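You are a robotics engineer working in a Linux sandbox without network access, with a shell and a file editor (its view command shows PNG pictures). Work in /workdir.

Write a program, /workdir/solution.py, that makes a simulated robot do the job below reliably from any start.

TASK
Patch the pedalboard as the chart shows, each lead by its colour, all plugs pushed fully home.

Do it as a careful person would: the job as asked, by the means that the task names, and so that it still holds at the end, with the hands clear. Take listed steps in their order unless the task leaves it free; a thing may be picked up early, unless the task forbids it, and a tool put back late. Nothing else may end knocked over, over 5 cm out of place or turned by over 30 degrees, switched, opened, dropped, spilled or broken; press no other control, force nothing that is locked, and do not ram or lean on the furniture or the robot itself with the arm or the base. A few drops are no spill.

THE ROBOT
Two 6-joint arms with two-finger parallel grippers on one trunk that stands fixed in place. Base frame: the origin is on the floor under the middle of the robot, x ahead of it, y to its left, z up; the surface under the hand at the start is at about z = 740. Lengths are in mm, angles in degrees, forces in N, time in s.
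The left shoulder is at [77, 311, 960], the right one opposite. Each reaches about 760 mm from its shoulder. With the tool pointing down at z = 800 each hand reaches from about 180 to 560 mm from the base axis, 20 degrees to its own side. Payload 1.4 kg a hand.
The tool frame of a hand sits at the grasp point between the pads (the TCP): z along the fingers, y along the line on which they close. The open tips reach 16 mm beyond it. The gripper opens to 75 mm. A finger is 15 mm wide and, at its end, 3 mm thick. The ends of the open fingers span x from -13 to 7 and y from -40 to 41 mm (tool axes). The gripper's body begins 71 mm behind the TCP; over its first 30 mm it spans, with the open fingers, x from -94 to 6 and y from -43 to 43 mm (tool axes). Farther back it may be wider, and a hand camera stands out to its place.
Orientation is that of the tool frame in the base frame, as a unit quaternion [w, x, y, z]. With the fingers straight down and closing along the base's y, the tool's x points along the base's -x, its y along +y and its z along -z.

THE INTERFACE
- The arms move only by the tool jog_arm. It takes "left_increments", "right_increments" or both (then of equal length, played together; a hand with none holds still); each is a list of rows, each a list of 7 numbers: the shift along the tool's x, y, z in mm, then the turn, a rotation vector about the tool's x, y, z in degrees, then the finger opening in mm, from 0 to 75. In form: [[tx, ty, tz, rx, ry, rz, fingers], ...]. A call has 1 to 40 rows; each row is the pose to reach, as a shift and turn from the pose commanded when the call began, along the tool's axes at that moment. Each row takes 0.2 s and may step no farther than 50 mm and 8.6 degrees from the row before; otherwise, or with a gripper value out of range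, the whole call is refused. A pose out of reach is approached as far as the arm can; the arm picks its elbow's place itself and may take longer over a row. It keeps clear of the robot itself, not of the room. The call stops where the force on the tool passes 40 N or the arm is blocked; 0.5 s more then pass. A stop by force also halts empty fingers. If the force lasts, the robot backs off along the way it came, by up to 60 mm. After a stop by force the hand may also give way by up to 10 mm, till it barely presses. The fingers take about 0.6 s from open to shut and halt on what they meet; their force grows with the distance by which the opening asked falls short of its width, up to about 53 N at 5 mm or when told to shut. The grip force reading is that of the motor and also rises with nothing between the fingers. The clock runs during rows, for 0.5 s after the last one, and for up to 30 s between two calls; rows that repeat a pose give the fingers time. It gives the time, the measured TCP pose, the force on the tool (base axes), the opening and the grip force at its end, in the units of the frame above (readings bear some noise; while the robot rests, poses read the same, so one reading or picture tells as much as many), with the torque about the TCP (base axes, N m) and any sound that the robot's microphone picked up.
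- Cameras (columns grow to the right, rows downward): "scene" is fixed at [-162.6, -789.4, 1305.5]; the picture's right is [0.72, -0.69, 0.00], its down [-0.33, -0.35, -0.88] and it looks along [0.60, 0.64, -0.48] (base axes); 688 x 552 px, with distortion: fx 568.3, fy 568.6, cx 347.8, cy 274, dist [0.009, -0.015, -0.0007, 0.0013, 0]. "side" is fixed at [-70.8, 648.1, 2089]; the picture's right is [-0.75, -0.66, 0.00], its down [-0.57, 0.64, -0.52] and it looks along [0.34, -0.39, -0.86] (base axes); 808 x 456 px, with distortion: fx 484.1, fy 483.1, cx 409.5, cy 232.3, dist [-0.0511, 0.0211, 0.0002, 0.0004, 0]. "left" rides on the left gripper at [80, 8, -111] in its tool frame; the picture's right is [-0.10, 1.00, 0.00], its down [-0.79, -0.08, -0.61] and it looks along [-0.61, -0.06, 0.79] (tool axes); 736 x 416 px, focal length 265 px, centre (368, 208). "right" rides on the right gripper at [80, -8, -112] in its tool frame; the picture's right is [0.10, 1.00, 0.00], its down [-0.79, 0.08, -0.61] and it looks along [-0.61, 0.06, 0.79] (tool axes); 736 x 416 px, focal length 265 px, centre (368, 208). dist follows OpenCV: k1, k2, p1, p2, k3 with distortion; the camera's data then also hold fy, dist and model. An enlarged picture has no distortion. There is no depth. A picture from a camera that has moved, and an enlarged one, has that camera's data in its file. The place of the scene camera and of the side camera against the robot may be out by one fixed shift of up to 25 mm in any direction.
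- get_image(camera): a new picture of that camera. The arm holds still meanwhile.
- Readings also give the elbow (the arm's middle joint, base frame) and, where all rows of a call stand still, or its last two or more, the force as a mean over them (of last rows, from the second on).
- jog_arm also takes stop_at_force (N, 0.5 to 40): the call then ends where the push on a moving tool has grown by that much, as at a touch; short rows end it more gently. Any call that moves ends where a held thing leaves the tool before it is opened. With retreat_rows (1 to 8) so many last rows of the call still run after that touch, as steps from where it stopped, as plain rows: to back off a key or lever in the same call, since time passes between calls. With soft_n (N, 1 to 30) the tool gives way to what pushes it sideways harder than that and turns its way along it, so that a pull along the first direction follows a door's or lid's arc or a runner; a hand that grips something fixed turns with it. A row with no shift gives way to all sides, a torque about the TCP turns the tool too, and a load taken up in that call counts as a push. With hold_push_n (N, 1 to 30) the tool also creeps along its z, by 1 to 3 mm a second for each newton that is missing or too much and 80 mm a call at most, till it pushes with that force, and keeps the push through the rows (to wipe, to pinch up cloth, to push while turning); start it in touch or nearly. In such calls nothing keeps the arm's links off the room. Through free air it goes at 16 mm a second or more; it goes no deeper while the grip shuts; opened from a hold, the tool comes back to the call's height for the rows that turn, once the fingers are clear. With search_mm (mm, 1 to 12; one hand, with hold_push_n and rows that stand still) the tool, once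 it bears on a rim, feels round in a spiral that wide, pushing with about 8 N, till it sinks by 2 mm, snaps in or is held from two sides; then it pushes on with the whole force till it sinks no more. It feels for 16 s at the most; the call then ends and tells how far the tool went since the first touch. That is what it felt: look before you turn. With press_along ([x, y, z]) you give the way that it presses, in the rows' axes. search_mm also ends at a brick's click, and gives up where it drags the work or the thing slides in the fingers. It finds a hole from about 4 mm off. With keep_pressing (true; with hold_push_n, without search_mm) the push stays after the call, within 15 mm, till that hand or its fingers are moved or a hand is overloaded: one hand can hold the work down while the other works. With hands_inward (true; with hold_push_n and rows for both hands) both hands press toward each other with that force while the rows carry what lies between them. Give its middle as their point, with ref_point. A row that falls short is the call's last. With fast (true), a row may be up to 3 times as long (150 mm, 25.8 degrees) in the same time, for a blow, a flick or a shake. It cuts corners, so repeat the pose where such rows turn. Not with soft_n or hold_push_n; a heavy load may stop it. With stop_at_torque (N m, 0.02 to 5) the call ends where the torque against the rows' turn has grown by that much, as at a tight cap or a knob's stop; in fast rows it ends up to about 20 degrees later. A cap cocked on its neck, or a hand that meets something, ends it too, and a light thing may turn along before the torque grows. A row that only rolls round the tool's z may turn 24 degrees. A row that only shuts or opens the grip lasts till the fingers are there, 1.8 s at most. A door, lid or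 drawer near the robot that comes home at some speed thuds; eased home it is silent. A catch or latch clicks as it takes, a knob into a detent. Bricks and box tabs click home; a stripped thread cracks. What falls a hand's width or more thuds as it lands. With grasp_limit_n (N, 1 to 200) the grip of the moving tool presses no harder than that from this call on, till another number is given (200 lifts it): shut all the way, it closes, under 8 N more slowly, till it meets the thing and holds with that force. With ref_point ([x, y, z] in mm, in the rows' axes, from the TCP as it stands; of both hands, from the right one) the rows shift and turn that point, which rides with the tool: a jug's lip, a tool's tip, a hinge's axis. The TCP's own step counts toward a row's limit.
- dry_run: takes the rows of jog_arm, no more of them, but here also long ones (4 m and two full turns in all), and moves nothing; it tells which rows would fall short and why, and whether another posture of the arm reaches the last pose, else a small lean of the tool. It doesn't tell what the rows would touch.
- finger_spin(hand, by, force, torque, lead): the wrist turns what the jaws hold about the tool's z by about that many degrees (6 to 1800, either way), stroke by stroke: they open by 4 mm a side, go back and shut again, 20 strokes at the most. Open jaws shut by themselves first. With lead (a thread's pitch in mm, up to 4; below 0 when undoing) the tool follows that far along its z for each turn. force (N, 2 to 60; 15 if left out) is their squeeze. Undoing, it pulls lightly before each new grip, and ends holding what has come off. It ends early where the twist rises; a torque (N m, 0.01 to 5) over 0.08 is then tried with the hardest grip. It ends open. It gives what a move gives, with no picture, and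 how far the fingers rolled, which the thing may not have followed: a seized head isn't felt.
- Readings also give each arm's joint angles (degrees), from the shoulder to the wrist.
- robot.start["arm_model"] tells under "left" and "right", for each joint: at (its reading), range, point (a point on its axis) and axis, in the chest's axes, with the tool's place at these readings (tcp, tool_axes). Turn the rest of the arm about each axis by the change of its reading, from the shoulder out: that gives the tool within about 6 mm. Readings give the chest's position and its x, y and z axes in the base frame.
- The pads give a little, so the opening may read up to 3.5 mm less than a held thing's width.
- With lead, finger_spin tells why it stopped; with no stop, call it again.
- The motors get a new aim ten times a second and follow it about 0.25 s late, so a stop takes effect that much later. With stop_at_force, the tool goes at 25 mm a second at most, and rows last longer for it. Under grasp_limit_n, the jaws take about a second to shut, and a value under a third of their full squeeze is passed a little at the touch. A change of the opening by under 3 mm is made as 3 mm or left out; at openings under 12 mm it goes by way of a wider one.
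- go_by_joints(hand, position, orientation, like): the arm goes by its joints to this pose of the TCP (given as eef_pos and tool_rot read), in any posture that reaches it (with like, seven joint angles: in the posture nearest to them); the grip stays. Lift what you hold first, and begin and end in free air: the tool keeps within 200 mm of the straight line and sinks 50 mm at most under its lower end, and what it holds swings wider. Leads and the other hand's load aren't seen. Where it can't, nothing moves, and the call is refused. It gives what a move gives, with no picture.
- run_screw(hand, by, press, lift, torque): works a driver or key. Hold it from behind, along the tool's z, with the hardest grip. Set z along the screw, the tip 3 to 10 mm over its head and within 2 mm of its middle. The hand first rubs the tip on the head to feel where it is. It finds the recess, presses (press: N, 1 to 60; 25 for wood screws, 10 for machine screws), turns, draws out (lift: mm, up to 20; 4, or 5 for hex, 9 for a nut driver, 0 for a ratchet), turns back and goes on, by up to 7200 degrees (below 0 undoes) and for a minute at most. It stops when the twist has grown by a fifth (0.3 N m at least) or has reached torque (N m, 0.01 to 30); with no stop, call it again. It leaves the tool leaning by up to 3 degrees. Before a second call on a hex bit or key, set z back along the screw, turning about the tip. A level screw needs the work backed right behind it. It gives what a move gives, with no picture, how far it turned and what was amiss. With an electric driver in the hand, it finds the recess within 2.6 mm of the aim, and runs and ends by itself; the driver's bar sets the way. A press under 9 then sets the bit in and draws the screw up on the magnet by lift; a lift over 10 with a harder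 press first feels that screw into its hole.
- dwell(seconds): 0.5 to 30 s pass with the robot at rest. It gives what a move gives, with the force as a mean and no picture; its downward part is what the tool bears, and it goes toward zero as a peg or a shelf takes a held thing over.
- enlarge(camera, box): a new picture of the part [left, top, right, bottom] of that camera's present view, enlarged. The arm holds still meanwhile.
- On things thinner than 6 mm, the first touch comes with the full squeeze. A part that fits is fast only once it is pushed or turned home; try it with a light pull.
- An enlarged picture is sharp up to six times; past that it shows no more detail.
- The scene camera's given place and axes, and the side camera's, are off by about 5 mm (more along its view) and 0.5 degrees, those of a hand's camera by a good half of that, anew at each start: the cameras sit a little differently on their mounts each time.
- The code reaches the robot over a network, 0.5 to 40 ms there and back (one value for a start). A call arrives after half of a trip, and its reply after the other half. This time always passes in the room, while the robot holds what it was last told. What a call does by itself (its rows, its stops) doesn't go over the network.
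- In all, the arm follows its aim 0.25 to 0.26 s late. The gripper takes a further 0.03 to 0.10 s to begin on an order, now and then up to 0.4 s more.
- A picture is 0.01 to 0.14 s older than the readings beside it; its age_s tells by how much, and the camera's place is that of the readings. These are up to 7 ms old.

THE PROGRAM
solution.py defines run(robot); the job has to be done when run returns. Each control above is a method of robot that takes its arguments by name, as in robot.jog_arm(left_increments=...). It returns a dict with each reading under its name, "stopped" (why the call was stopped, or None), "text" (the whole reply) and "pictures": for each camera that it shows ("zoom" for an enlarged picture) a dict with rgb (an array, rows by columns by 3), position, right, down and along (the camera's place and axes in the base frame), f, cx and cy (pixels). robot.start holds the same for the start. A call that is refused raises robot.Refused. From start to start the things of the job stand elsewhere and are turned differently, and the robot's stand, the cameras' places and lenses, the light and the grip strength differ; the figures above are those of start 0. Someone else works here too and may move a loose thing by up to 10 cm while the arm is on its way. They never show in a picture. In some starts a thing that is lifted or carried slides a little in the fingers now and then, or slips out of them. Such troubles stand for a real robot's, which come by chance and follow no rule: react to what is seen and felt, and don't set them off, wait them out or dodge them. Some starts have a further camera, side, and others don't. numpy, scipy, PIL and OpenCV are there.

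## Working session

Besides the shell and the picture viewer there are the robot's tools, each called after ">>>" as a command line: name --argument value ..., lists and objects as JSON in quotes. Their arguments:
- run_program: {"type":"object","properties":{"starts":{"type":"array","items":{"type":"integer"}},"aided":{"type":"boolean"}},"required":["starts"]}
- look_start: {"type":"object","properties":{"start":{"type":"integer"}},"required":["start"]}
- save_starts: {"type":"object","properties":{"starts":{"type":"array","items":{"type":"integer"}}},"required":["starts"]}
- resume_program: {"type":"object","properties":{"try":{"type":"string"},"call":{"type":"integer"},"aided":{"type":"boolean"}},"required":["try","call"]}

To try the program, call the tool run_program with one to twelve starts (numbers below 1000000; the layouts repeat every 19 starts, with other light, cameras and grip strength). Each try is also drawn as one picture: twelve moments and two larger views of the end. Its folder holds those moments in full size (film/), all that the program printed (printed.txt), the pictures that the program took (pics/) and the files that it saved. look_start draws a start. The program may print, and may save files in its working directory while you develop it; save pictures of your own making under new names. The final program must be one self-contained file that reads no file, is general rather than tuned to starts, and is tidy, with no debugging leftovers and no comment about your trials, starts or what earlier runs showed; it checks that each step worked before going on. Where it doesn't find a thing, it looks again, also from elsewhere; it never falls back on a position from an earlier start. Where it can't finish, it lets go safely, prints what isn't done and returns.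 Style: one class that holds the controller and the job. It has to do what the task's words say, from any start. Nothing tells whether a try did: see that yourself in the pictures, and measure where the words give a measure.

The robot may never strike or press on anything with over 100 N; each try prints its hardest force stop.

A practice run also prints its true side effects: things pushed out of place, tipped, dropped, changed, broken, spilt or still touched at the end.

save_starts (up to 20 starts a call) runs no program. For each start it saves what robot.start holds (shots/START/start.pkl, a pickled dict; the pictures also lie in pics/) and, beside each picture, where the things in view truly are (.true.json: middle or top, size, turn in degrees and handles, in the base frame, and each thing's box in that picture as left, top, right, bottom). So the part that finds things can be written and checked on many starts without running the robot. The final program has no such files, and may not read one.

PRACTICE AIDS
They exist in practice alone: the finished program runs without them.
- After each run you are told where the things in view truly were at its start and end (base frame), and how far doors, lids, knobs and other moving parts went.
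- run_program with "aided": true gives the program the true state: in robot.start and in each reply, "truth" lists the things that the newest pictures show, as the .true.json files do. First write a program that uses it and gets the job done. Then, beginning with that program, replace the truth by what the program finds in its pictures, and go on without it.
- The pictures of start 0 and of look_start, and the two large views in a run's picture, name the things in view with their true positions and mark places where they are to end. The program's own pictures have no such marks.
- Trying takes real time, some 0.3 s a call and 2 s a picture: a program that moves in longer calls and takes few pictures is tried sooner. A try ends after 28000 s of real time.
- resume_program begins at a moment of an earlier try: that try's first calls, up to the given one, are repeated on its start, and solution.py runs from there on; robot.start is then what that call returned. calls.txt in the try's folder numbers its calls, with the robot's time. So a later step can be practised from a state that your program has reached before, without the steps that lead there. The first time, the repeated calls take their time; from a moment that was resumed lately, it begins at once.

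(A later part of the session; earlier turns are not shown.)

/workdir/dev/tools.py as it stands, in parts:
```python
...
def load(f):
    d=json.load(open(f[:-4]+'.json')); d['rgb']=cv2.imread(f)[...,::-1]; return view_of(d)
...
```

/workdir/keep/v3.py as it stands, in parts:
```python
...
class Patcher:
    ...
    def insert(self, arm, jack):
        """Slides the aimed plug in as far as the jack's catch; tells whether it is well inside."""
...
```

```bash
cd /workdir && sed -n 1640,1900p solution.py
```

```text
            if goal is None or not self.follow(arm, [goal], 8):
                return False
            if self.tip_offset(arm, jack)[0] < depth - 3.5:
                break
        for newtons in (3, 5, 7, 8, 9, 10, 11, 11):
            self.push(arm, newtons)
            depth = self.tip_offset(arm, jack)[0] - FLEX * newtons
            if not 3 < depth < DEPTH - CATCH - 3.5:
                break
        self.push(arm, 0)
        return self.tip_offset(arm, jack)[0] > 7 and np.linalg.norm(self.tip_offset(arm, jack)[1:]) < 5

    def plug_in(self, arm, jack):
        """Takes the held plug to a jack and pushes it in, or else puts it down again."""
        there = False
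        for _ in range(4):
            there = self.holds(arm) and (there or self.bring(arm, jack)) and self.aim(arm, jack)
            if there and self.insert(arm, jack):
                self.plugged[jack] = CATCH
                self.snapped.discard(jack)
                return self.drive_home(arm, jack)
            if self.holds(arm) and np.linalg.norm(self.tip_offset(arm, jack)) < 20:
                self.carry(arm, [self.before_jack(arm.held, jack, 12)], 6)
        self.set_down(arm)
        self.find_board(arm)

    def inspect(self, arm, jack):
        """Looks at a jack from where the hand is, and notes how far its plug stands out; tells whether it saw the plug."""
        view = self.look_at(arm, self.from_board(JACKS[jack] - [20, 0, 0]), 110)
        hidden = self.own_fingers(arm, view, 0.5)
        view = self.sight_board(arm, view) or self.in_board(arm, view)
        fit = max((fit_plug(view, plug_in_jack(jack, self.colour_for(jack), gap), [4, 1, 0.5, 2, 2], hidden)
                   for gap in (0, 4, 8, 11, 14, 18, 22)), key=lambda fit: fit.share)
        if fit.share > 0.35:
            self.plugged[jack] = JACKS[jack, 0] - COLLAR - fit.place[0]
        return fit.share > 0.35

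    def check_jacks(self, jacks):
        """Looks at the jacks of one pedal from above, and from other sides for a plug that it misses."""
        y, missed, views = JACKS[jacks, 1].mean(), list(jacks), 0
        for x, aside, yaw, lean in ((-105, 0, 0, 12), (-90, 35, -20, 25), (-90, -35, 20, 25)):
            place = self.from_board([x, y + aside, 118])
            arm = self.take_turn(self.nearer_arm(place).hand)
            self.grip(arm, 75)
            if self.travel(arm, place, tool_axes(self.state[-1] + yaw, lean)) and self.resight_board(arm):
                missed, views = [jack for jack in missed if not self.inspect(arm, jack)], views + 1
            if not set(missed) & set(self.plugged):
                return
        for jack in missed if views else ():
            self.plugged.pop(jack, None)

    # ------------------------------------------------------------ pushing home

    def is_home(self, jack):
        """Whether a plug looks flush with its jack, or nearly so and was heard to snap in."""
        return self.plugged.get(jack, DEPTH) < (3.0 if jack in self.snapped else 0.4)

    def can_press(self, arm, pose, point, force):
        """Whether the arm reaches a pose from above, and its joints have the room to press with a force there."""
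        q = self.joints_for(arm, *pose, 1)
        if q is None or self.joints_for(arm, pose[0] + 45 * UP, pose[1], 1) is None:
            return False
        order = q + yield_of(arm, q, point, force)
        place, axes = forward(arm, order)
        return (min(*(order - arm.limits[:, 0]), *(arm.limits[:, 1] - order), order[2] - 15, off_stand(place + axes @ arm.eye) / 4) > 3
                and np.linalg.norm(place - pose[0]) < MOST_LEAD and abs(order[1] - q[1]) < 10)

    def other_arm(self, arm):
        return next(other for other in self.arms.values() if other is not arm)

    def holds_for(self, arm, jack):
        """Poses, the best first, with the shut fingertips on a bare part of a pedal beside a jack, and the force to hold it with."""
        options = [(SIDE[arm.hand] * (y - JACKS[jack, 1]) / 10 - newtons + lean / 100 + abs(away) / 20, y, newtons, lean, away)
                   for y, newtons, lean, away in product(BARE_SPOTS, (24, 19, 14), (0, 10, 20, 30, 38), (0, 30))
                   if SIDE[arm.hand] * (y - JACKS[jack, 1]) > 95]
        for _, y, newtons, lean, away in sorted(options):
            spot = np.array([8, y, BOXES[0][1][2]])
            axes = tool_axes(self.bearing(arm, self.from_board(spot)) + SIDE[arm.hand] * away, lean)
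            force = -newtons * (UP + 0.4 * self.inward())
            if self.can_press(arm, (self.from_board(spot) - axes @ FINGERTIPS, axes), FINGERTIPS, force):
                yield Record(spot=spot, axes=axes, force=force)

    def over_hold(self, hold, rise):
        return self.from_board(hold.spot) - hold.axes @ FINGERTIPS + rise * UP, hold.axes

    def can_assist(self, helper, hold, arm):
        """Whether a hand can get to a hold and press there while the other one pushes its plug, without the arms meeting."""
        q = self.joints_for(helper, *self.over_hold(hold, 0))
        stages = [q + yield_of(helper, q, FINGERTIPS, force) for force in (0 * UP, hold.force * UP, hold.force)]
        pushes = [arm.order] + self.firm_push(arm, *SHOVES[-1])
        pairs = [(stage, push) for stage in stages for push in pushes]
        if not self.rehearse((helper, [stages[0] - [0, 25, 0, 0, 0, 0]] + [stage for stage, _ in pairs]),
                             (arm, [arm.order] + [push for _, push in pairs])):
            return False
        return self.route(helper, *self.over_hold(hold, 45)) is not None

    def hold_board(self, helper, arm, jack):
        """Sets a hand's fingertips on a pedal; returns the force with which they can keep the board from sliding, or None."""
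        hold = next((hold for hold in self.holds_for(helper, jack) if self.can_assist(helper, hold, arm)), None)
        if hold is None or not self.travel(helper, *self.over_hold(hold, 45)):
            return None
        self.grip(helper, 0)
        self.sight_board(helper, self.look(helper))
        if not self.pass_through(helper, [self.over_hold(hold, rise) for rise in (22, 1)], 7):
            return None
        touch = self.shaken(helper, self.pressing(helper, FINGERTIPS, -5 * UP, -2 * UP), 1.0)
        return hold.force if self.sweep((helper, touch), pace=15) else None

    def drive_home(self, arm, jack):
        """Pushes the held plug past the jack's catch while the other hand holds the board, lets go and looks."""
        helper, home = self.other_arm(arm), self.before_jack(arm.held, jack, -DEPTH)
        if self.hand_fits(arm, *home, 20) and self.can_press(arm, home, arm.held.place, 23 * self.inward()):
            force = self.hold_board(helper, arm, jack)
            if force is not None:
                self.shove(arm, helper, jack, force)
                self.sweep((helper, self.shaken(helper, helper.q, 1.0)))
                self.move(helper, self.pose(helper)[0] + 45 * UP, pace=12)
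        self.release(arm, 27)
        self.doubt_board(3)
        if not (self.resight_board(arm) and self.inspect(arm, jack)):
            self.check_jacks([jack])

    def firm_push(self, arm, newtons, extra):
        """Orders that push the held plug along the jacks, with a shake that works it through the joints' friction."""
        way = self.inward()
        firm = self.pressing(arm, arm.held.place, newtons * way, way)
        firm[3] += extra * np.sign(firm[3] - arm.q[3])
        return [firm, *(firm + arm.friction * SHAKE * [1, 1, 1, 0.5, 0.5, 0.5]), firm]

    def shove(self, arm, helper, jack, hold):
        """Gives ever firmer pushes, eased off each time, until the plug snaps in or the board gives way."""
        self.push(arm, 8)
        for newtons, extra in SHOVES:
            light, push = self.pressing(arm, arm.held.place, 8 * self.inward(), self.inward()), self.firm_push(arm, newtons, extra)
            rest, down, back = (self.pressing(helper, FINGERTIPS, force) for force in (-6 * UP, hold * UP, hold))
            self.sweep((arm, [light] + push + [light]), (helper, [down] + [back] * len(push) + [rest]))
            if "snap" in self.heard:
                self.snapped.add(jack)
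            if "snap" in self.heard or self.tip_offset(arm, jack)[0] - 8 * FLEX > DEPTH + 3:
                break
        self.push(arm, 0)

    def pushing_pose(self, arm, jack):
        """A pose in which the arm can take hold of the plug in a jack and push hard, or None; a flat hand pushes hardest."""
        place = self.from_board(plug_in_jack(jack, None, self.plugged[jack] + 3).place)
        for lean in (52, 46, 40, 34, 28, 22) if self.setbacks[jack] > 1 else (40, 46, 34, 28, 22):
            axes = tool_axes(self.state[-1], lean)
            poses = [(place + step * self.inward() - axes @ [0, 0, 8], axes) for step in (0, self.plugged[jack])]
            if all(self.can_press(arm, pose, np.array([0, 0, 8]), 24 * self.inward()) for pose in poses):
                return poses[0]
        return None

    def push_home(self, jack):
        """Takes hold again of a plug that is not home, and pushes it."""
        self.setbacks[jack] += 1
        arms = [arm for arm in self.arms.values() if self.pushing_pose(arm, jack) and any(self.holds_for(self.other_arm(arm), jack))]
        if not arms:
            return
        arms.sort(key=lambda arm: -SIDE[arm.hand] * JACKS[jack, 1])
        arm = self.take_turn(arms[(self.setbacks[jack] - 1) % len(arms)].hand)
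        self.grip(arm, 27)
        for rise, tolerance in ((45, 9), (16, 1.2), (0, 0.8)):
            pose = self.pushing_pose(arm, jack)
            if pose is None or not (self.travel if rise > 20 else self.move)(arm, pose[0] + rise * UP, pose[1]):
                return
            self.settle(arm, pose[0] + rise * UP, pose[1], tolerance, self.inward())
            if rise and not self.resight_board(arm) or rise > 20 and self.inspect(arm, jack) and self.is_home(jack):
                return
        self.grip(arm, 0)
        place, axes = self.pose(arm)
        barrel = self.from_board(plug_in_jack(jack, None, self.plugged[jack]).place)
        arm.held = Record(colour=self.colour_for(jack), place=(barrel - place) @ axes * [1, 0, 1], way=self.inward() @ axes, sense=1)
        if self.holds(arm):
            self.drive_home(arm, jack)
        else:
            self.release(arm, 27)
            self.check_jacks([jack])

    # ------------------------------------------------------------ the job

    def patch(self, colour, waiting):
        """Plugs in both ends of a lead; a waiting lead that lies on top of it goes first."""
        for _ in range(14):
            proud = [jack for jack in self.chart[colour] if jack in self.plugged and not self.is_home(jack) and self.setbacks[jack] < 3]
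            if proud:
                self.push_home(proud[0])
                continue
            jacks = self.open_jacks(colour)
            if not jacks:
                return
            plugs, over = self.locate(colour, len(jacks))
            first = [other for other in waiting if other in over]
            if first:
                waiting.remove(first[0])
                self.patch(first[0], waiting)
            elif not (self.advance(plugs, jacks, choosy=True) or self.tug(colour, plugs) or self.advance(plugs, jacks, choosy=False)):
                return

    def advance(self, plugs, jacks, choosy):
        """Plugs one of these plugs in, or lays it ready for that; tells whether there was a way to try.

        A choosy try leaves alone a plug that has been reached for in vain: once if it is covered, else three times.
        A lead whose pins both face away from the board is laid anew first, or its free end would swing to the robot's stand.
        """
        for plug in plugs:
            plug.free = not choosy or self.tried_near(plug.colour, plug.place) < (1 if plug.covered else 3)
        averted = len(plugs) == 2 and (plugs[0].way + plugs[1].way) @ self.inward() < -0.2 and self.setbacks[plugs[0].colour] < 4
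        steps = (self.restage, self.take_to_jack) if averted else (self.take_to_jack, self.restage)
        return any(step(plugs, jacks) for step in steps)

    def take_to_jack(self, plugs, jacks):
        """Picks up one of a lead's loose plugs and plugs it in; tells whether there was a way to try."""
        for arm, plug, lean, jack in self.plan_plugging(plugs, jacks):
            if self.can_get_to(arm, *self.grasp_pose(plug, 1, lean)):
                if self.pick(arm, plug, 1, lean):
                    beyond = 2 * JACKS[sum(self.chart[plug.colour]) - jack, 1] - JACKS[jack, 1]
                    self.lying[plug.colour][:] = 0
                    self.last_seen[plug.colour] = [self.from_board([-170, beyond, 0]), plug.place]
                    for other in plugs:
                        if other is not plug:
                            self.trail_lead(arm, jack, other)
                    self.plug_in(arm, jack)
                return True
        return False

    def undone(self):
        return [jack for jack in range(len(JACKS)) if not self.is_home(jack)]

    def work(self):
        """Does the job; returns what is left undone."""
        if not any(self.find_board(self.take_turn(hand)) for hand in HANDS):
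            return ["no lead is patched, as the pedalboard was not found"]
        for hand in HANDS:
            self.calibrate(self.take_turn(hand))
        if not self.read_chart():
            return ["no lead is patched, as the chart could not be read"]
        for _ in range(3):
            waiting = sorted(self.chart, key=lambda colour: -np.ptp(JACKS[list(self.chart[colour]), 1]))
            while waiting:
                self.patch(waiting.pop(0), waiting)
            for jack in range(0, len(JACKS), 2):
                self.check_jacks([jack, jack + 1])
            if not self.undone():
                break
            for jack in self.undone():
                self.setbacks[jack] = 0
        return [f"the {self.colour_for(jack)} plug is not {'home in' if jack in self.plugged else 'in'} {JACK_NAMES[jack]}"
                for jack in self.undone()]

    def run(self):
        missing = self.work()
        for arm in self.arms.values():
            self.park(arm)
        print("Not done: " + "; ".join(missing) + "." if missing else "All four leads are patched and their plugs are home.")


def run(robot):
    Patcher(robot).run()
```

```bash
cd /workdir && cat dev/build.sh; cat tmp/full.py; cat dev/lg.sh; cat dev/dbg.py | head -150; dev/build.sh tmp/full.py; wc -l solution.py
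```

```text
#!/bin/bash
# build.sh [experiment file]
cd /workdir
cat src/*.py > dev/sol.py
if [ -n "$1" ]; then cat dev/sol.py dev/dbg.py "$1" > solution.py; else cp dev/sol.py solution.py; fi
python3 -m py_compile solution.py
def run(robot):
    d=Debug(robot); d.cap=4000
    try: d.run()
    finally: d.save()
#!/bin/bash
# lg.sh run [pattern]
grep -v '\] look' /workdir/runs/$1/log.txt | grep -E "${2:-.}" | cut -c1-${3:-230}
import pickle, time, glob, os
class Debug(Patcher):
    def __init__(s,robot):
        s.tr=[]; s.moves=[]; s.out=open('log.txt','w'); s.truth=robot.start.get('truth'); s.calls=0
        super().__init__(s.proxy(robot))
    def say(s,*a):
        with np.printoptions(precision=2,suppress=True,linewidth=220): print(f'[{s.calls}]',*a,file=s.out,flush=True)
    def trace(s,tag,**d):
        d2={k:(Record(**{a:b for a,b in vars(v).items() if a!='rgb'}) if isinstance(v,Record) else v) for k,v in d.items()}
        s.tr.append(dict(tag=tag,call=s.calls,t=s.reading['t'],truth=s.truth,state=s.state.copy(),arms={h:dict(q=a.q.copy(),order=a.order.copy(),play=a.play.copy(),friction=a.friction.copy(),eye=a.eye.copy(),gaze=a.gaze.copy(),w=s.width(a),pose=s.pose(a)) for h,a in s.arms.items()},**d2))
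        with np.printoptions(precision=2,suppress=True,linewidth=220):
            s.say(tag,' '.join(f'{k}={round(float(v),2) if isinstance(v,(float,np.floating)) else v}' for k,v in d.items() if not isinstance(v,Record) and not k.startswith('_')))
        if tag in ('inspect','aim'): s.say('   TRUE',s.true_gap(d.get('jack',getattr(s,'jack',0))))
    def plug_in(s,arm,jack): s.jack=jack; s.snap('plug_in',hand=arm.hand,jack=jack); return super().plug_in(arm,jack)
    def true_gap(s,jack):
        T=s.truth or []
        b=[t for t in T if t['name']=='pedalboard']
        if not b: return None
        b=b[0]; R=turn([0,0,b['yaw']+90]); out=[]
        for t in T:
            if 'patch plug' in t['name']:
                l=(np.array(t['centre'])-[b['centre'][0],b['centre'][1],740])@R-JACKS[jack]
                if np.linalg.norm(l)<70 and abs(l[1])<15: out.append((l.round(1),t.get('tilt'),t.get('yaw')))
        return b['centre'],b['yaw'],out
    def look(s,arm,*a,**k):
        v=super().look(arm,*a,**k); s.trace('look',hand=arm.hand,view=v); return v
    def send(s,*tracks):
        ok=super().send(*tracks)
        for arm,orders in tracks:
            s.moves.append(dict(hand=arm.hand,call=s.calls,order=np.array(orders[-1]),q=arm.q.copy(),F=s.force(arm),M=np.array(s.reading[arm.hand+'_torque']),ok=ok,t=s.reading['t'],pose=s.pose(arm),w=s.width(arm),text=s.reading['text']))
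        odd=[l for l in s.reading['text'].split('\n') if not l.startswith(('left_','right_','chest','t:','left joints','right joints','stops so','stopped in'))]
        if odd: s.say('NOTE',odd)
        return ok
    def push_home(s,jack): s.jack=jack; s.snap('push_home',jack=jack); return super().push_home(jack)
    def locate(s,colour,count): s.snap('locate',colour=colour); return super().locate(colour,count)
    def snap(s,tag='',**extra):
        d={k:v for k,v in vars(s).items() if k not in ('robot','out','tr','moves')}
        def strip(o):
            if isinstance(o,Record):
                if hasattr(o,'view'): o.view=None
                for v in vars(o).values(): strip(v)
        for a in s.arms.values(): strip(a)
        d['reading']={k:v for k,v in d['reading'].items() if k!='pictures'}
        d['extra']=extra
        pickle.dump(d,open(f'snap_{s.calls}.pkl','wb')); s.say('SNAP',tag,{k:v for k,v in extra.items() if not isinstance(v,Record)})
    @classmethod
    def resume(cls,robot,run,call):
        s=cls.__new__(cls); vars(s).update(pickle.load(open(f'/workdir/runs/{run}/snap_{call}.pkl','rb')))
        s.tr=[]; s.moves=[]; s.out=open('log.txt','w'); s.robot=s.proxy(robot); return s
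    def proxy(s,robot):
        class Proxy:
            start=robot.start; Refused=robot.Refused
            def __getattr__(p,name):
                def f(**k):
                    s.calls+=1
                    if s.calls>getattr(s,'cap',1e9): raise RuntimeError('call cap')
                    r=getattr(robot,name)(**k)
                    if r.get('truth') is not None: s.truth=r['truth']
                    return r
                return f
        return Proxy()
    def save(s): pickle.dump(s.moves,open('moves.pkl','wb')); s.save2()
    def save2(s): pickle.dump(s.tr,open('trace.pkl','wb'))
    def drive_home(s,arm,jack): s.jack=jack; s.snap('drive_home',hand=arm.hand,jack=jack); return super().drive_home(arm,jack)
    def force(s,arm): return np.array(s.reading[arm.hand+'_contact_force'])
    @classmethod
    def adopt(cls,robot,start,plugged):
        class R:
            Refused=robot.Refused
            def __getattr__(p,n): return getattr(robot,n)
        r=R(); r.start=pickle.load(open(f'/workdir/shots/{start}/start.pkl','rb'))
        s=cls(r); s.note(s.robot.dwell(seconds=.5))
        for a in s.arms.values(): s.relax(a); a.opening=float(np.clip(s.width(a),0,75))
        s.chart={'red':(0,2),'yellow':(3,6),'green':(4,7),'blue':(1,5)}
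        any(s.find_board(s.take_turn(h)) for h in HANDS)
        s.plugged={j:-.4 for j in plugged}; s.snapped=set(plugged)
        for h in HANDS: s.calibrate(s.take_turn(h))
        return s
2016 solution.py
```

>>> run_program --starts '[92,99]' --aided true

```text
start 92: the program ran to its end; ended at 1658 s after 1957 calls; force stops 0; side effects: none; picture: runs/050_start92/film.png
truly, at the start (base frame, mm): red pedal lead middle [526.0, 573.0, 743.0]; red patch plug middle [415.0, 563.0, 747.0], turned -74.0 degrees; red patch plug middle [427.0, 522.0, 747.0], turned -74.0 degrees; yellow pedal lead middle [406.0, -552.0, 749.0]; yellow patch plug middle [323.0, -479.0, 747.0], turned -121.0 degrees; yellow patch plug middle [302.0, -515.0, 747.0], turned -121.0 degrees; green pedal lead middle [539.0, -515.0, 743.0]; green patch plug middle [431.0, -537.0, 747.0], turned -68.0 degrees; green patch plug middle [446.0, -576.0, 747.0], turned -68.0 degrees; blue pedal lead middle [519.0, 494.0, 743.0]; blue patch plug middle [411.0, 469.0, 747.0], turned -66.0 degrees; blue patch plug middle [428.0, 430.0, 747.0], turned -66.0 degrees; pedalboard middle [422.0, -27.0, 789.0], turned -83.0 degrees; patching work board middle [408.0, -29.0, 751.0], turned -83.0 degrees
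truly, at the end (base frame, mm): red pedal lead middle [254.0, 71.0, 770.0]; red patch plug middle [365.0, 36.0, 787.0], turned 96.0 degrees; red patch plug middle [354.0, 135.0, 787.0], turned 97.0 degrees; yellow pedal lead middle [280.0, -94.0, 764.0]; yellow patch plug middle [388.0, -163.0, 787.0], turned 96.0 degrees; yellow patch plug middle [370.0, -4.0, 787.0], turned 97.0 degrees; green pedal lead middle [283.0, -142.0, 766.0]; green patch plug middle [393.0, -202.0, 787.0], turned 96.0 degrees; green patch plug middle [377.0, -64.0, 787.0], turned 97.0 degrees; blue pedal lead middle [296.0, -12.0, 771.0]; blue patch plug middle [358.0, 95.0, 787.0], turned 97.0 degrees; blue patch plug middle [381.0, -103.0, 787.0], turned 96.0 degrees
All four leads are patched and their plugs are home.

start 99: the program ran to its end; ended at 1880 s after 2103 calls; force stops 0; side effects: none; picture: runs/050_start99/film.png
truly, at the start (base frame, mm): red pedal lead middle [510.0, 527.0, 743.0]; red patch plug middle [400.0, 544.0, 747.0], turned -88.0 degrees; red patch plug middle [402.0, 502.0, 747.0], turned -88.0 degrees; yellow pedal lead middle [537.0, -414.0, 743.0]; yellow patch plug middle [428.0, -434.0, 747.0], turned -69.0 degrees; yellow patch plug middle [443.0, -473.0, 747.0], turned -69.0 degrees; green pedal lead middle [617.0, -590.0, 743.0]; green patch plug middle [519.0, -536.0, 747.0], turned -108.0 degrees; green patch plug middle [507.0, -576.0, 747.0], turned -108.0 degrees; blue pedal lead middle [631.0, 428.0, 743.0]; blue patch plug middle [526.0, 463.0, 747.0], turned -98.0 degrees; blue patch plug middle [520.0, 422.0, 747.0], turned -98.0 degrees
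truly, at the end (base frame, mm): red pedal lead middle [425.0, 111.0, 768.0]; red patch plug middle [528.0, 131.0, 787.0], turned 76.0 degrees; red patch plug middle [503.0, 35.0, 787.0], turned 76.0 degrees; yellow pedal lead middle [377.0, -55.0, 764.0]; yellow patch plug middle [452.0, -158.0, 787.0], turned 75.0 degrees; yellow patch plug middle [493.0, -4.0, 787.0], turned 76.0 degrees; green pedal lead middle [362.0, -102.0, 766.0]; green patch plug middle [442.0, -197.0, 787.0], turned 75.0 degrees; green patch plug middle [477.0, -62.0, 787.0], turned 76.0 degrees; blue pedal lead middle [404.0, 18.0, 764.0]; blue patch plug middle [467.0, -100.0, 787.0], turned 75.0 degrees; blue patch plug middle [518.0, 93.0, 787.0], turned 76.0 degrees
truly, parts that move: teal box right front ear turns from 90 (shut) to 0 (open) degrees: -0 at the start, -0 to -0 on the way, -0 at the end; teal box right side turns from 90 (shut) to 0 (open) degrees: 0 at the start, 0 to 0 on the way, 0 at the end; teal box right back ear turns from 90 (shut) to 0 (open) degrees: 0 at the start, 0 to 0 on the way, 0 at the end; teal box right lid wing turns from 90 (shut) to 0 (open) degrees: 0 at the start, 0 to 0 on the way, 0 at the end
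All four leads are patched and their plugs are home.
```

```bash
cd /workdir && cat > solution.py <<'E'
def run(robot):
    print(robot.start["text"][:1500])
E
sed -n '160,172p;274,280p;434,440p;474,480p;518,524p;1022,1028p;1576,1583p' runs/049_start92/calls.txt | paste -sd' ' | fold -w 220; dev/lg.sh 050_start92 'HELD|NOTE|REFUSED|noway|TUG' 200 | head -40;  dev/lg.sh 050_start99 'HELD|NOTE|REFUSED|noway|TUG' 200 | head -40
```

```text
160 136.3 s jog_arm 161 136.3 s dry_run 162 137.6 s jog_arm 163 139.4 s jog_arm 164 139.4 s dry_run 165 139.4 s dry_run 166 142.2 s jog_arm 167 142.9 s go_by_joints 168 142.9 s dry_run 169 143.0 s dry_run 170 145.7 s jog
_arm 171 146.5 s go_by_joints 172 146.5 s dry_run 274 230.2 s jog_arm 275 230.2 s dry_run 276 231.8 s jog_arm 277 231.8 s dry_run 278 233.3 s jog_arm 279 234.1 s go_by_joints 280 234.1 s dry_run 434 362.5 s dry_run 435 3
63.8 s jog_arm 436 363.9 s dry_run 437 365.2 s jog_arm 438 366.1 s jog_arm 439 366.8 s go_by_joints 440 366.8 s dry_run 474 395.8 s jog_arm 475 395.8 s enlarge 476 395.9 s dry_run 477 395.9 s dry_run 478 397.9 s jog_arm 
479 398.6 s go_by_joints 480 398.7 s dry_run 518 429.1 s jog_arm 519 429.1 s enlarge 520 429.3 s dry_run 521 429.3 s dry_run 522 431.4 s jog_arm 523 432.2 s go_by_joints 524 433.7 s jog_arm 1022 783.2 s jog_arm 1023 783.
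2 s dry_run 1024 785.3 s jog_arm 1025 785.4 s dry_run 1026 787.5 s jog_arm 1027 788.2 s go_by_joints 1028 788.3 s dry_run 1576 1168.7 s dry_run 1577 1172.0 s jog_arm 1578 1172.0 s dry_run 1579 1172.1 s dry_run 1580 1175.
6 s jog_arm 1581 1176.4 s go_by_joints 1582 1177.2 s go_by_joints 1583 1177.2 s dry_run
[496] NOTE ['heard: snap']
[680] NOTE ['heard: snap']
[1336] NOTE ['heard: snap']
[1737] NOTE ['heard: snap']
[1906] NOTE ['heard: snap']
[287] NOTE ['heard: snap']
[423] NOTE ['heard: snap']
[699] NOTE ['heard: snap']
[833] NOTE ['heard: snap']
[1078] NOTE ['heard: snap']
[1370] NOTE ['heard: snap']
[1911] NOTE ['heard: snap']
```

>>> resume_program --try "049_start92" --call 522 --aided true

```text
start 92: the program ran to its end; ended at 431 s after 0 calls; force stops 1, the hardest at 40 N; side effects: pb pedals is still touched; picture: runs/051_start92/film.png
truly, at the start (base frame, mm): red pedal lead middle [526.0, 573.0, 743.0]; red patch plug middle [415.0, 563.0, 747.0], turned -74.0 degrees; red patch plug middle [427.0, 522.0, 747.0], turned -74.0 degrees; yellow pedal lead middle [406.0, -552.0, 749.0]; yellow patch plug middle [323.0, -479.0, 747.0], turned -121.0 degrees; yellow patch plug middle [302.0, -515.0, 747.0], turned -121.0 degrees; green pedal lead middle [539.0, -515.0, 743.0]; green patch plug middle [431.0, -537.0, 747.0], turned -68.0 degrees; green patch plug middle [446.0, -576.0, 747.0], turned -68.0 degrees; blue pedal lead middle [519.0, 494.0, 743.0]; blue patch plug middle [411.0, 469.0, 747.0], turned -66.0 degrees; blue patch plug middle [428.0, 430.0, 747.0], turned -66.0 degrees; pedalboard middle [422.0, -27.0, 789.0], turned -83.0 degrees; patching work board middle [408.0, -29.0, 751.0], turned -83.0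 degrees
truly, at the end (base frame, mm): red pedal lead middle [526.0, 573.0, 743.0]; red patch plug middle [415.0, 563.0, 747.0], turned -74.0 degrees; red patch plug middle [427.0, 522.0, 747.0], turned -74.0 degrees; yellow pedal lead middle [406.0, -552.0, 749.0]; yellow patch plug middle [323.0, -479.0, 747.0], turned -121.0 degrees; yellow patch plug middle [302.0, -515.0, 747.0], turned -121.0 degrees; green pedal lead middle [539.0, -515.0, 743.0]; green patch plug middle [431.0, -537.0, 747.0], turned -68.0 degrees; green patch plug middle [446.0, -576.0, 747.0], turned -68.0 degrees; blue pedal lead middle [382.0, 185.0, 767.0]; blue patch plug middle [518.0, 128.0, 749.0], turned -156.0 degrees; blue patch plug middle [235.0, 169.0, 747.0], turned -106.0 degrees; patching work board middle [408.0, -29.0, 751.0], turned -83.0 degrees; pedalboard middle [422.0, -28.0, 789.0], turned -83.0 degrees
t: 431.4
left_eef_pos: [248.0, 155.6, 775.0]
left_tool_rot: [-0.066, 0.2, 0.978, 0.005]
left_contact_force: [-2.3, -1.1, 17.0]
left_mean force: [-1.93, -0.34, 16.61]
left_torque: [-0.05, -1.59, -0.14]
left_gripper_width: 29.6
left_grip_force: 0.1
left_joint angles: [33.9, 27.1, 0.0, 124.6, 35.4, 87.6, 10.6]
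left_elbow: [176.0, 222.0, 1195.0]
right_eef_pos: [286.9, -490.7, 967.3]
right_tool_rot: [0.099, 0.159, 0.982, -0.018]
right_contact_force: [-3.0, 1.8, -1.7]
right_mean force: [-2.14, 2.53, -1.75]
right_torque: [-0.06, -0.06, -0.03]
right_gripper_width: 30.0
right_grip_force: 0.1
right_joint angles: [-39.3, 4.2, 0.0, 102.1, 62.8, 86.1, -20.5]
right_elbow: [90.1, -324.9, 1222.9]
left joints allow a turn about the tool's z of: [100.0, -110.0]
chest position: [-0.2, -0.1, 959.8]
chest axes: [[1.0, 0.0, 0.0003], [0.0, 1.0, 0.0001], [-0.0003, -0.0001, 1.0]]
stops so far: 1, the hardest at 40 N
```

>>> resume_program --try "049_start92" --call 166 --aided true

```text
start 92: the program ran to its end; ended at 142 s after 0 calls; force stops 0; side effects: none; picture: runs/052_start92/film.png
truly, at the start (base frame, mm): red pedal lead middle [526.0, 573.0, 743.0]; red patch plug middle [415.0, 563.0, 747.0], turned -74.0 degrees; red patch plug middle [427.0, 522.0, 747.0], turned -74.0 degrees; yellow pedal lead middle [406.0, -552.0, 749.0]; yellow patch plug middle [323.0, -479.0, 747.0], turned -121.0 degrees; yellow patch plug middle [302.0, -515.0, 747.0], turned -121.0 degrees; green pedal lead middle [539.0, -515.0, 743.0]; green patch plug middle [431.0, -537.0, 747.0], turned -68.0 degrees; green patch plug middle [446.0, -576.0, 747.0], turned -68.0 degrees; blue pedal lead middle [519.0, 494.0, 743.0]; blue patch plug middle [411.0, 469.0, 747.0], turned -66.0 degrees; blue patch plug middle [428.0, 430.0, 747.0], turned -66.0 degrees; pedalboard middle [422.0, -27.0, 789.0], turned -83.0 degrees; patching work board middle [408.0, -29.0, 751.0], turned -83.0 degrees
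truly, at the end (base frame, mm): red pedal lead middle [526.0, 573.0, 743.0]; red patch plug middle [415.0, 563.0, 747.0], turned -74.0 degrees; red patch plug middle [427.0, 522.0, 747.0], turned -74.0 degrees; yellow pedal lead middle [406.0, -552.0, 749.0]; yellow patch plug middle [323.0, -479.0, 747.0], turned -121.0 degrees; yellow patch plug middle [302.0, -515.0, 747.0], turned -121.0 degrees; green pedal lead middle [539.0, -515.0, 743.0]; green patch plug middle [431.0, -537.0, 747.0], turned -68.0 degrees; green patch plug middle [446.0, -576.0, 747.0], turned -68.0 degrees; blue pedal lead middle [548.0, 266.0, 745.0]; blue patch plug middle [517.0, 168.0, 748.0], turned -12.0 degrees; blue patch plug middle [443.0, 267.0, 747.0], turned -99.0 degrees; pedalboard middle [422.0, -27.0, 789.0], turned -83.0 degrees; patching work board middle [408.0, -29.0, 751.0], turned -83.0 degrees; patch chart middle [777.0, -95.0, 873.0], turned -87.0 degrees
t: 142.2
left_eef_pos: [527.2, 173.5, 804.5]
left_tool_rot: [0.114, -0.696, 0.699, 0.119]
left_contact_force: [2.6, -1.8, -2.5]
left_mean force: [1.36, -0.56, -2.8]
left_torque: [0.0, -0.09, 0.0]
left_gripper_width: 39.8
left_grip_force: 0.1
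left_joint angles: [16.5, 59.7, 0.0, 53.9, 72.4, 108.0, 107.2]
left_elbow: [298.0, 230.0, 1093.0]
right_eef_pos: [286.6, -493.6, 970.5]
right_tool_rot: [0.093, 0.159, 0.983, -0.024]
right_contact_force: [-1.6, 0.3, -0.5]
right_mean force: [-0.67, 1.02, -0.6]
right_torque: [0.02, -0.1, 0.0]
right_gripper_width: 74.9
right_grip_force: 0.1
right_joint angles: [-39.2, 4.8, 0.0, 100.8, 63.9, 87.0, -20.6]
right_elbow: [93.1, -326.9, 1222.9]
left joints allow a turn about the tool's z of: [40.0, -10.0]
chest position: [0.0, -0.0, 959.8]
chest axes: [[1.0, 0.0, 0.0], [0.0, 1.0, 0.0], [0.0, 0.0, 1.0]]
```

>>> resume_program --try "049_start92" --call 278 --aided true

```text
start 92: the program ran to its end; ended at 233 s after 0 calls; force stops 0; side effects: pb blue lead b is still touched; picture: runs/053_start92/film.png
truly, at the start (base frame, mm): red pedal lead middle [526.0, 573.0, 743.0]; red patch plug middle [415.0, 563.0, 747.0], turned -74.0 degrees; red patch plug middle [427.0, 522.0, 747.0], turned -74.0 degrees; yellow pedal lead middle [406.0, -552.0, 749.0]; yellow patch plug middle [323.0, -479.0, 747.0], turned -121.0 degrees; yellow patch plug middle [302.0, -515.0, 747.0], turned -121.0 degrees; green pedal lead middle [539.0, -515.0, 743.0]; green patch plug middle [431.0, -537.0, 747.0], turned -68.0 degrees; green patch plug middle [446.0, -576.0, 747.0], turned -68.0 degrees; blue pedal lead middle [519.0, 494.0, 743.0]; blue patch plug middle [411.0, 469.0, 747.0], turned -66.0 degrees; blue patch plug middle [428.0, 430.0, 747.0], turned -66.0 degrees; pedalboard middle [422.0, -27.0, 789.0], turned -83.0 degrees; patching work board middle [408.0, -29.0, 751.0], turned -83.0 degrees
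truly, at the end (base frame, mm): red pedal lead middle [526.0, 573.0, 743.0]; red patch plug middle [415.0, 563.0, 747.0], turned -74.0 degrees; red patch plug middle [427.0, 522.0, 747.0], turned -74.0 degrees; yellow pedal lead middle [406.0, -552.0, 749.0]; yellow patch plug middle [323.0, -479.0, 747.0], turned -121.0 degrees; yellow patch plug middle [302.0, -515.0, 747.0], turned -121.0 degrees; green pedal lead middle [539.0, -515.0, 743.0]; green patch plug middle [431.0, -537.0, 747.0], turned -68.0 degrees; green patch plug middle [446.0, -576.0, 747.0], turned -68.0 degrees; blue pedal lead middle [542.0, 265.0, 772.0]; blue patch plug middle [649.0, 320.0, 748.0], turned 116.0 degrees; blue patch plug middle [540.0, 155.0, 822.0], turned 0.0 degrees; pedalboard middle [422.0, -27.0, 789.0], turned -83.0 degrees; patching work board middle [408.0, -29.0, 751.0], turned -83.0 degrees; patch chart middle [777.0, -95.0, 873.0], turned -87.0 degrees
t: 233.3
left_eef_pos: [539.8, 159.0, 833.6]
left_tool_rot: [-0.126, 0.698, -0.697, -0.107]
left_contact_force: [1.9, -1.0, 1.9]
left_mean force: [-0.68, 0.85, 1.11]
left_torque: [0.06, 0.05, -0.07]
left_gripper_width: 12.9
left_grip_force: 54.4
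left_joint angles: [17.8, 61.8, 0.0, 43.3, 79.4, 108.4, 108.6]
left_elbow: [300.0, 223.0, 1085.0]
right_eef_pos: [286.2, -494.1, 970.2]
right_tool_rot: [0.091, 0.158, 0.983, -0.023]
right_contact_force: [-1.0, -0.4, -0.1]
right_mean force: [-0.11, 0.37, -0.21]
right_torque: [0.02, -0.08, 0.01]
right_gripper_width: 74.9
right_grip_force: 0.1
right_joint angles: [-39.3, 5.0, 0.0, 100.6, 64.0, 87.1, -20.7]
right_elbow: [93.1, -326.9, 1222.9]
left joints allow a turn about the tool's z of: [20.0, 0.0]
chest position: [0.0, -0.0, 959.8]
chest axes: [[1.0, 0.0, 0.0], [0.0, 1.0, 0.0], [0.0, 0.0, 1.0]]
```

>>> resume_program --try "049_start92" --call 438 --aided true

```text
start 92: the program ran to its end; ended at 366 s after 0 calls; force stops 1, the hardest at 40 N; side effects: pb blue lead b is still touched; pb pedals is still touched; picture: runs/054_start92/film.png
truly, at the start (base frame, mm): red pedal lead middle [526.0, 573.0, 743.0]; red patch plug middle [415.0, 563.0, 747.0], turned -74.0 degrees; red patch plug middle [427.0, 522.0, 747.0], turned -74.0 degrees; yellow pedal lead middle [406.0, -552.0, 749.0]; yellow patch plug middle [323.0, -479.0, 747.0], turned -121.0 degrees; yellow patch plug middle [302.0, -515.0, 747.0], turned -121.0 degrees; green pedal lead middle [539.0, -515.0, 743.0]; green patch plug middle [431.0, -537.0, 747.0], turned -68.0 degrees; green patch plug middle [446.0, -576.0, 747.0], turned -68.0 degrees; blue pedal lead middle [519.0, 494.0, 743.0]; blue patch plug middle [411.0, 469.0, 747.0], turned -66.0 degrees; blue patch plug middle [428.0, 430.0, 747.0], turned -66.0 degrees; pedalboard middle [422.0, -27.0, 789.0], turned -83.0 degrees; patching work board middle [408.0, -29.0, 751.0], turned -83.0 degrees
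truly, at the end (base frame, mm): red pedal lead middle [526.0, 573.0, 743.0]; red patch plug middle [415.0, 563.0, 747.0], turned -74.0 degrees; red patch plug middle [427.0, 522.0, 747.0], turned -74.0 degrees; yellow pedal lead middle [406.0, -552.0, 749.0]; yellow patch plug middle [323.0, -479.0, 747.0], turned -121.0 degrees; yellow patch plug middle [302.0, -515.0, 747.0], turned -121.0 degrees; green pedal lead middle [539.0, -515.0, 743.0]; green patch plug middle [431.0, -537.0, 747.0], turned -68.0 degrees; green patch plug middle [446.0, -576.0, 747.0], turned -68.0 degrees; blue pedal lead middle [382.0, 185.0, 766.0]; blue patch plug middle [518.0, 128.0, 749.0], turned -156.0 degrees; blue patch plug middle [235.0, 161.0, 747.0], turned -101.0 degrees; patching work board middle [408.0, -29.0, 751.0], turned -83.0 degrees; pedalboard middle [423.0, -28.0, 789.0], turned -83.0 degrees
t: 366.1
left_eef_pos: [244.0, 150.6, 765.6]
left_tool_rot: [-0.069, 0.057, 0.996, 0.015]
left_contact_force: [-1.4, 1.0, 3.9]
left_mean force: [-2.34, 2.99, 18.12]
left_torque: [-0.25, -0.67, 0.1]
left_gripper_width: 14.4
left_grip_force: 0.5
left_joint angles: [32.7, 28.6, 0.0, 125.6, 33.7, 87.7, 26.0]
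left_elbow: [183.0, 221.0, 1192.0]
right_eef_pos: [285.7, -494.1, 969.8]
right_tool_rot: [0.089, 0.158, 0.983, -0.023]
right_contact_force: [-0.7, -0.8, 0.0]
right_mean force: [0.22, 0.04, -0.17]
right_torque: [0.01, -0.04, 0.03]
right_gripper_width: 74.9
right_grip_force: 0.1
right_joint angles: [-39.3, 5.1, 0.0, 100.6, 64.1, 87.2, -20.8]
right_elbow: [94.1, -327.9, 1222.9]
left joints allow a turn about the tool's z of: [120.0, -90.0]
chest position: [-0.1, -0.0, 959.8]
chest axes: [[1.0, 0.0, 0.0001], [0.0, 1.0, 0.0], [-0.0001, 0.0, 1.0]]
stops so far: 1, the hardest at 40 N
stopped in row 1 (left hand): the force on the tool passed its limit at 40 N (the readings are from after the stop); the commanded pose is now the measured one
```

```bash
cd /workdir && cp keep/v3.py solution.py && grep -n "HELD" src/*.py | head; grep -n "def follow" -A18 src/e_class.py; cat > tmp/held.py <<'E'
import pickle,glob,sys,re,numpy as np
sys.path.insert(0,'/workdir/dev'); import sol
import __main__; __main__.Record=sol.Record
np.set_printoptions(precision=1,suppress=True,linewidth=220)
for run in sorted(sum((glob.glob(f'runs/{p}_*') for p in sys.argv[1:]),[])):
    try: mv=pickle.load(open(run+'/moves.pkl','rb'))
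    except Exception as e: continue
    log=open(run+'/log.txt').read()
    for c in re.findall(r'\[(\d+)\] HELD',log):
        m=[m for m in mv if m['call']<=int(c)][-1]
        print(run[5:],c,m['hand'][0],'q',m['q'],'o-q',m['order']-m['q'],'F',m['F'],'M',m['M'].round(2),'w',round(m['w']),'p',m['pose'][0].round())
E
python3 tmp/held.py 048 047 046 044 043 042; python3 - <<'E'
import pickle
s=pickle.load(open('/workdir/shots/0/start.pkl','rb')); print(s['arm_model']['left']['range'])
E
```

```text
264:    def follow(self, arm, path, pace=25.0, learn=True):
265-        """Moves through joint readings, and eases off if something holds the arm back; tells whether it got there."""
266-        start, last_step = arm.q, path[-1] - ([arm.q] + path)[-2]
267-        if not self.sweep((arm, self.orders_for(arm, path)), pace=pace):
268-            return False
269-        band = arm.friction + 2 * np.sqrt(arm.doubt[:, 0, 0])
270-        strain = arm.order - arm.q - np.clip(arm.order - arm.q, -band, band)
271-        if np.linalg.norm(forward(arm, arm.q, True)[2][:3] @ strain) > 12:
272-            self.trace("held back", strain=strain, place=self.pose(arm)[0])
273-            self.relax(arm)
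274-            return False
275-        if learn:
276-            self.learn_friction(arm, np.sign(last_step) * (np.abs(last_step) > 0.06), arm.q - start, path[-1] - arm.q)
277-        return True
278-
279-    @staticmethod
280-    def learn_friction(arm, lead, moved, short):
281-        """A small filter for each joint: how far the order is out of step, and how wide the friction band is."""
282-        for n in np.flatnonzero(lead):
[[-148.0, 173.0], [-88.0, 118.0], [0.0, 0.0], [2.0, 175.0], [-88.0, 88.0], [2.0, 178.0], [-118.0, 118.0]]
```

```bash
cd /workdir && sed -i 's/\\\] HELD/\\] held back/' tmp/held.py && python3 tmp/held.py 048 047 046 044 043 042 040 039 038 | cut -c1-220
```

```text
038_start28 1866 l q [ 27.8  37.  103.2  49.6  93.5 -15.2] o-q [ 1.3  3.8  0.2 -4.9 -1.2  0.4] F [-7.   8.5 14.1] M [-1.1 -0.9  0.1] w 4 p [339. 182. 791.]
039_start28 1987 l q [ 13.1  28.7 101.3  58.3  82.7  29.2] o-q [-1.5  1.   1.  -0.2  4.4 -1.3] F [-0.3 -5.6  0.6] M [-0.1 -0.  -0. ] w 4 p [349. 192. 851.]
040_start28 1883 l q [ 14.9  26.9 100.7  59.6  82.6  35.1] o-q [-1.3  1.1  0.5  0.6  3.6 -1. ] F [-0.8 -5.3  0.4] M [ 0.   0.1 -0. ] w 4 p [348. 178. 863.]
042_start48 269 l q [ 58.2  51.6  61.6  71.2 112.3  96.4] o-q [ 0.4  0.8  2.1 -1.  -0.8 -0.1] F [ 0.  -0.9  2.6] M [ 0.1 -0.   0. ] w 13 p [ 320. -105.  841.]
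042_start50 1981 l q [43.8 69.1 25.4 46.8 89.6 -1. ] o-q [ 0.  -1.2  4.3 -1.9 -0.4 -0.5] F [-8.8  7.9 -0.4] M [-0.1 -0.1  0.1] w 0 p [ 509. -141.  878.]
042_start51 250 l q [ 52.3  39.4  83.   48.5 114.2  53.1] o-q [ 0.7  1.   0.6 -3.  -1.4  0.7] F [1.2 2.8 1.7] M [ 0.1 -0.  -0. ] w 13 p [370. -15. 840.]
042_start53 277 l q [ 62.6  58.6  56.3  72.8 108.3 103.3] o-q [ 0.1 -2.  -0.9  0.6  0.1  0.1] F [ 0.1  0.7 -2.9] M [-0.1 -0.  -0. ] w 40 p [ 290. -104.  801.]
042_start56 238 l q [ 61.4  49.5  63.6  60.4 110.4  68.7] o-q [ 0.7  1.4 -2.6 -1.6 -0.8  1.6] F [-3.7 12.7 -1.9] M [-0.   0.  -0.2] w 13 p [ 321. -103.  849.]
043_start50 1482 l q [38.1 69.3 20.2 70.8 89.6 -1. ] o-q [ 0.  -2.   4.5 -2.1 -0.4 -0.6] F [ 2.9 -1.9  0.7] M [ 0.  -0.   0.1] w 0 p [488. -45. 874.]
048_start67 282 l q [ 57.6  56.1  57.5  77.  110.1 114.1] o-q [ 0.4  0.4  2.4 -1.   0.4  0.2] F [-2.1  4.7  1.3] M [-0.   0.1 -0. ] w 13 p [ 320. -103.  822.]
048_start67 286 l q [ 57.2  56.   55.8  78.8 110.7 104.4] o-q [-0.4 -2.1 -0.7  0.4  0.9 -0.7] F [-0.6  1.1 -3.6] M [-0.1  0.   0.1] w 13 p [318. -97. 829.]
048_start67 702 l q [ 57.1  41.6  64.8  80.4 111.5 101.9] o-q [ 0.6  0.4  2.6 -0.9 -0.8  0.6] F [ 0.8 -0.1  1.9] M [ 0.1  0.  -0.1] w 13 p [308. -72. 901.]
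048_start67 2314 r q [  9.9   3.3 127.2  42.8  98.2  54.7] o-q [ 0.9 -2.6 -2.7  1.  -2.5 -0.7] F [  2.1  -4.4 -14. ] M [ 0.2  0.  -0.1] w 4 p [ 318. -261.  865.]
048_start67 2455 r q [ 14.    4.2 132.3  39.8  84.5  -6.2] o-q [-1.3 -0.3  0.8  2.2  2.9 -1.8] F [ 5.1  6.9 -1.8] M [-0.   0.1 -0. ] w 13 p [ 276. -250.  845.]
048_start67 2459 r q [ 10.7   5.1 132.6  39.   79.2 -20. ] o-q [-1.2  0.4  0.9  1.6  3.9 -1.8] F [0.1 5.9 0.5] M [-0.   0.  -0.1] w 13 p [ 280. -257.  840.]
048_start67 2793 r q [-38.5   3.  105.8  59.3  80.8 -15.8] o-q [ 0.5  1.9 -4.9  3.5  1.6 -0.8] F [-4.4  3.8 -2.7] M [-0.1  0.  -0. ] w 75 p [ 287. -484.  957.]
048_start68 695 r q [ 12.1  57.3  56.9  68.8 109.2 104.7] o-q [ 0.  -2.3  0.1  0.3  0.  -0. ] F [ 2.5  0.6 -3.8] M [0. 0. 0.] w 40 p [ 529. -216.  808.]
048_start69 288 l q [ 56.6  58.5  43.8  78.9 109.   91.2] o-q [ 0.7 -1.2  3.8 -1.6 -0.4  0.9] F [-6.3 10.6 -1.8] M [-0.  -0.1 -0.1] w 13 p [ 338. -107.  857.]
048_start69 570 l q [38.7 65.1 27.7 67.  89.8 -0.4] o-q [-0.1 -1.3  4.1 -2.  -0.6 -0.8] F [-7.9  6.4 -1.2] M [-0.  -0.1  0.1] w 0 p [483. -47. 877.]
048_start69 1465 r q [-45.1  36.5  46.8  46.3  49.3 -30.4] o-q [-0.1 -0.4 -3.  -0.1 -0.9  0.7] F [-1.   1.3 -6. ] M [-0.1  0.1 -0.1] w 13 p [ 507. -629. 1085.]
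048_start80 1510 l q [40.5 67.9 28.4 47.7 88.3  2.8] o-q [ 0.2 -0.8  3.4 -0.6 -0.1 -0.9] F [ 4.  -2.3  1.2] M [-0.  -0.1  0.1] w 0 p [ 531. -121.  879.]
048_start82 1931 l q [ 53.3  45.   89.9  26.   73.2 -42.7] o-q [-1.4 -2.2  1.5  4.5  2.1  0.4] F [  4.6 -12.1  -4.8] M [ 0.2  0.1 -0. ] w 13 p [321. -96. 779.]
048_start84 840 r q [ 50.7  28.6  96.   21.1 118.   48.7] o-q [ 0.7  1.1 -1.9  9.4 -5.2  0.3] F [-1.3  0.5 -3.9] M [ 0.1 -0.   0.1] w 27 p [400.  34. 877.]
048_start84 853 l q [46.7 32.4 97.7 49.7 95.6 44.7] o-q [-0.5 -3.5 -1.5 -6.9  4.6 -0.4] F [1.2 0.  2. ] M [ 0.1 -0.  -0. ] w 75 p [281.  44. 825.]
048_start89 333 l q [-36.9   5.2 108.6  57.4  84.2 -24.1] o-q [ 0.6 -0.7 -7.6  6.9  3.5 -0.4] F [-4.6 -3.6 -2.2] M [0.1 0.  0.1] w 27 p [288. 479. 934.]
048_start89 566 r q [41.1 61.2 37.4 55.3 90.2  3.3] o-q [ 0.1  0.   3.  -0.4 -0.5 -0.4] F [2.6 2.1 1.6] M [ 0.  -0.1 -0.1] w 27 p [494.  99. 887.]
```

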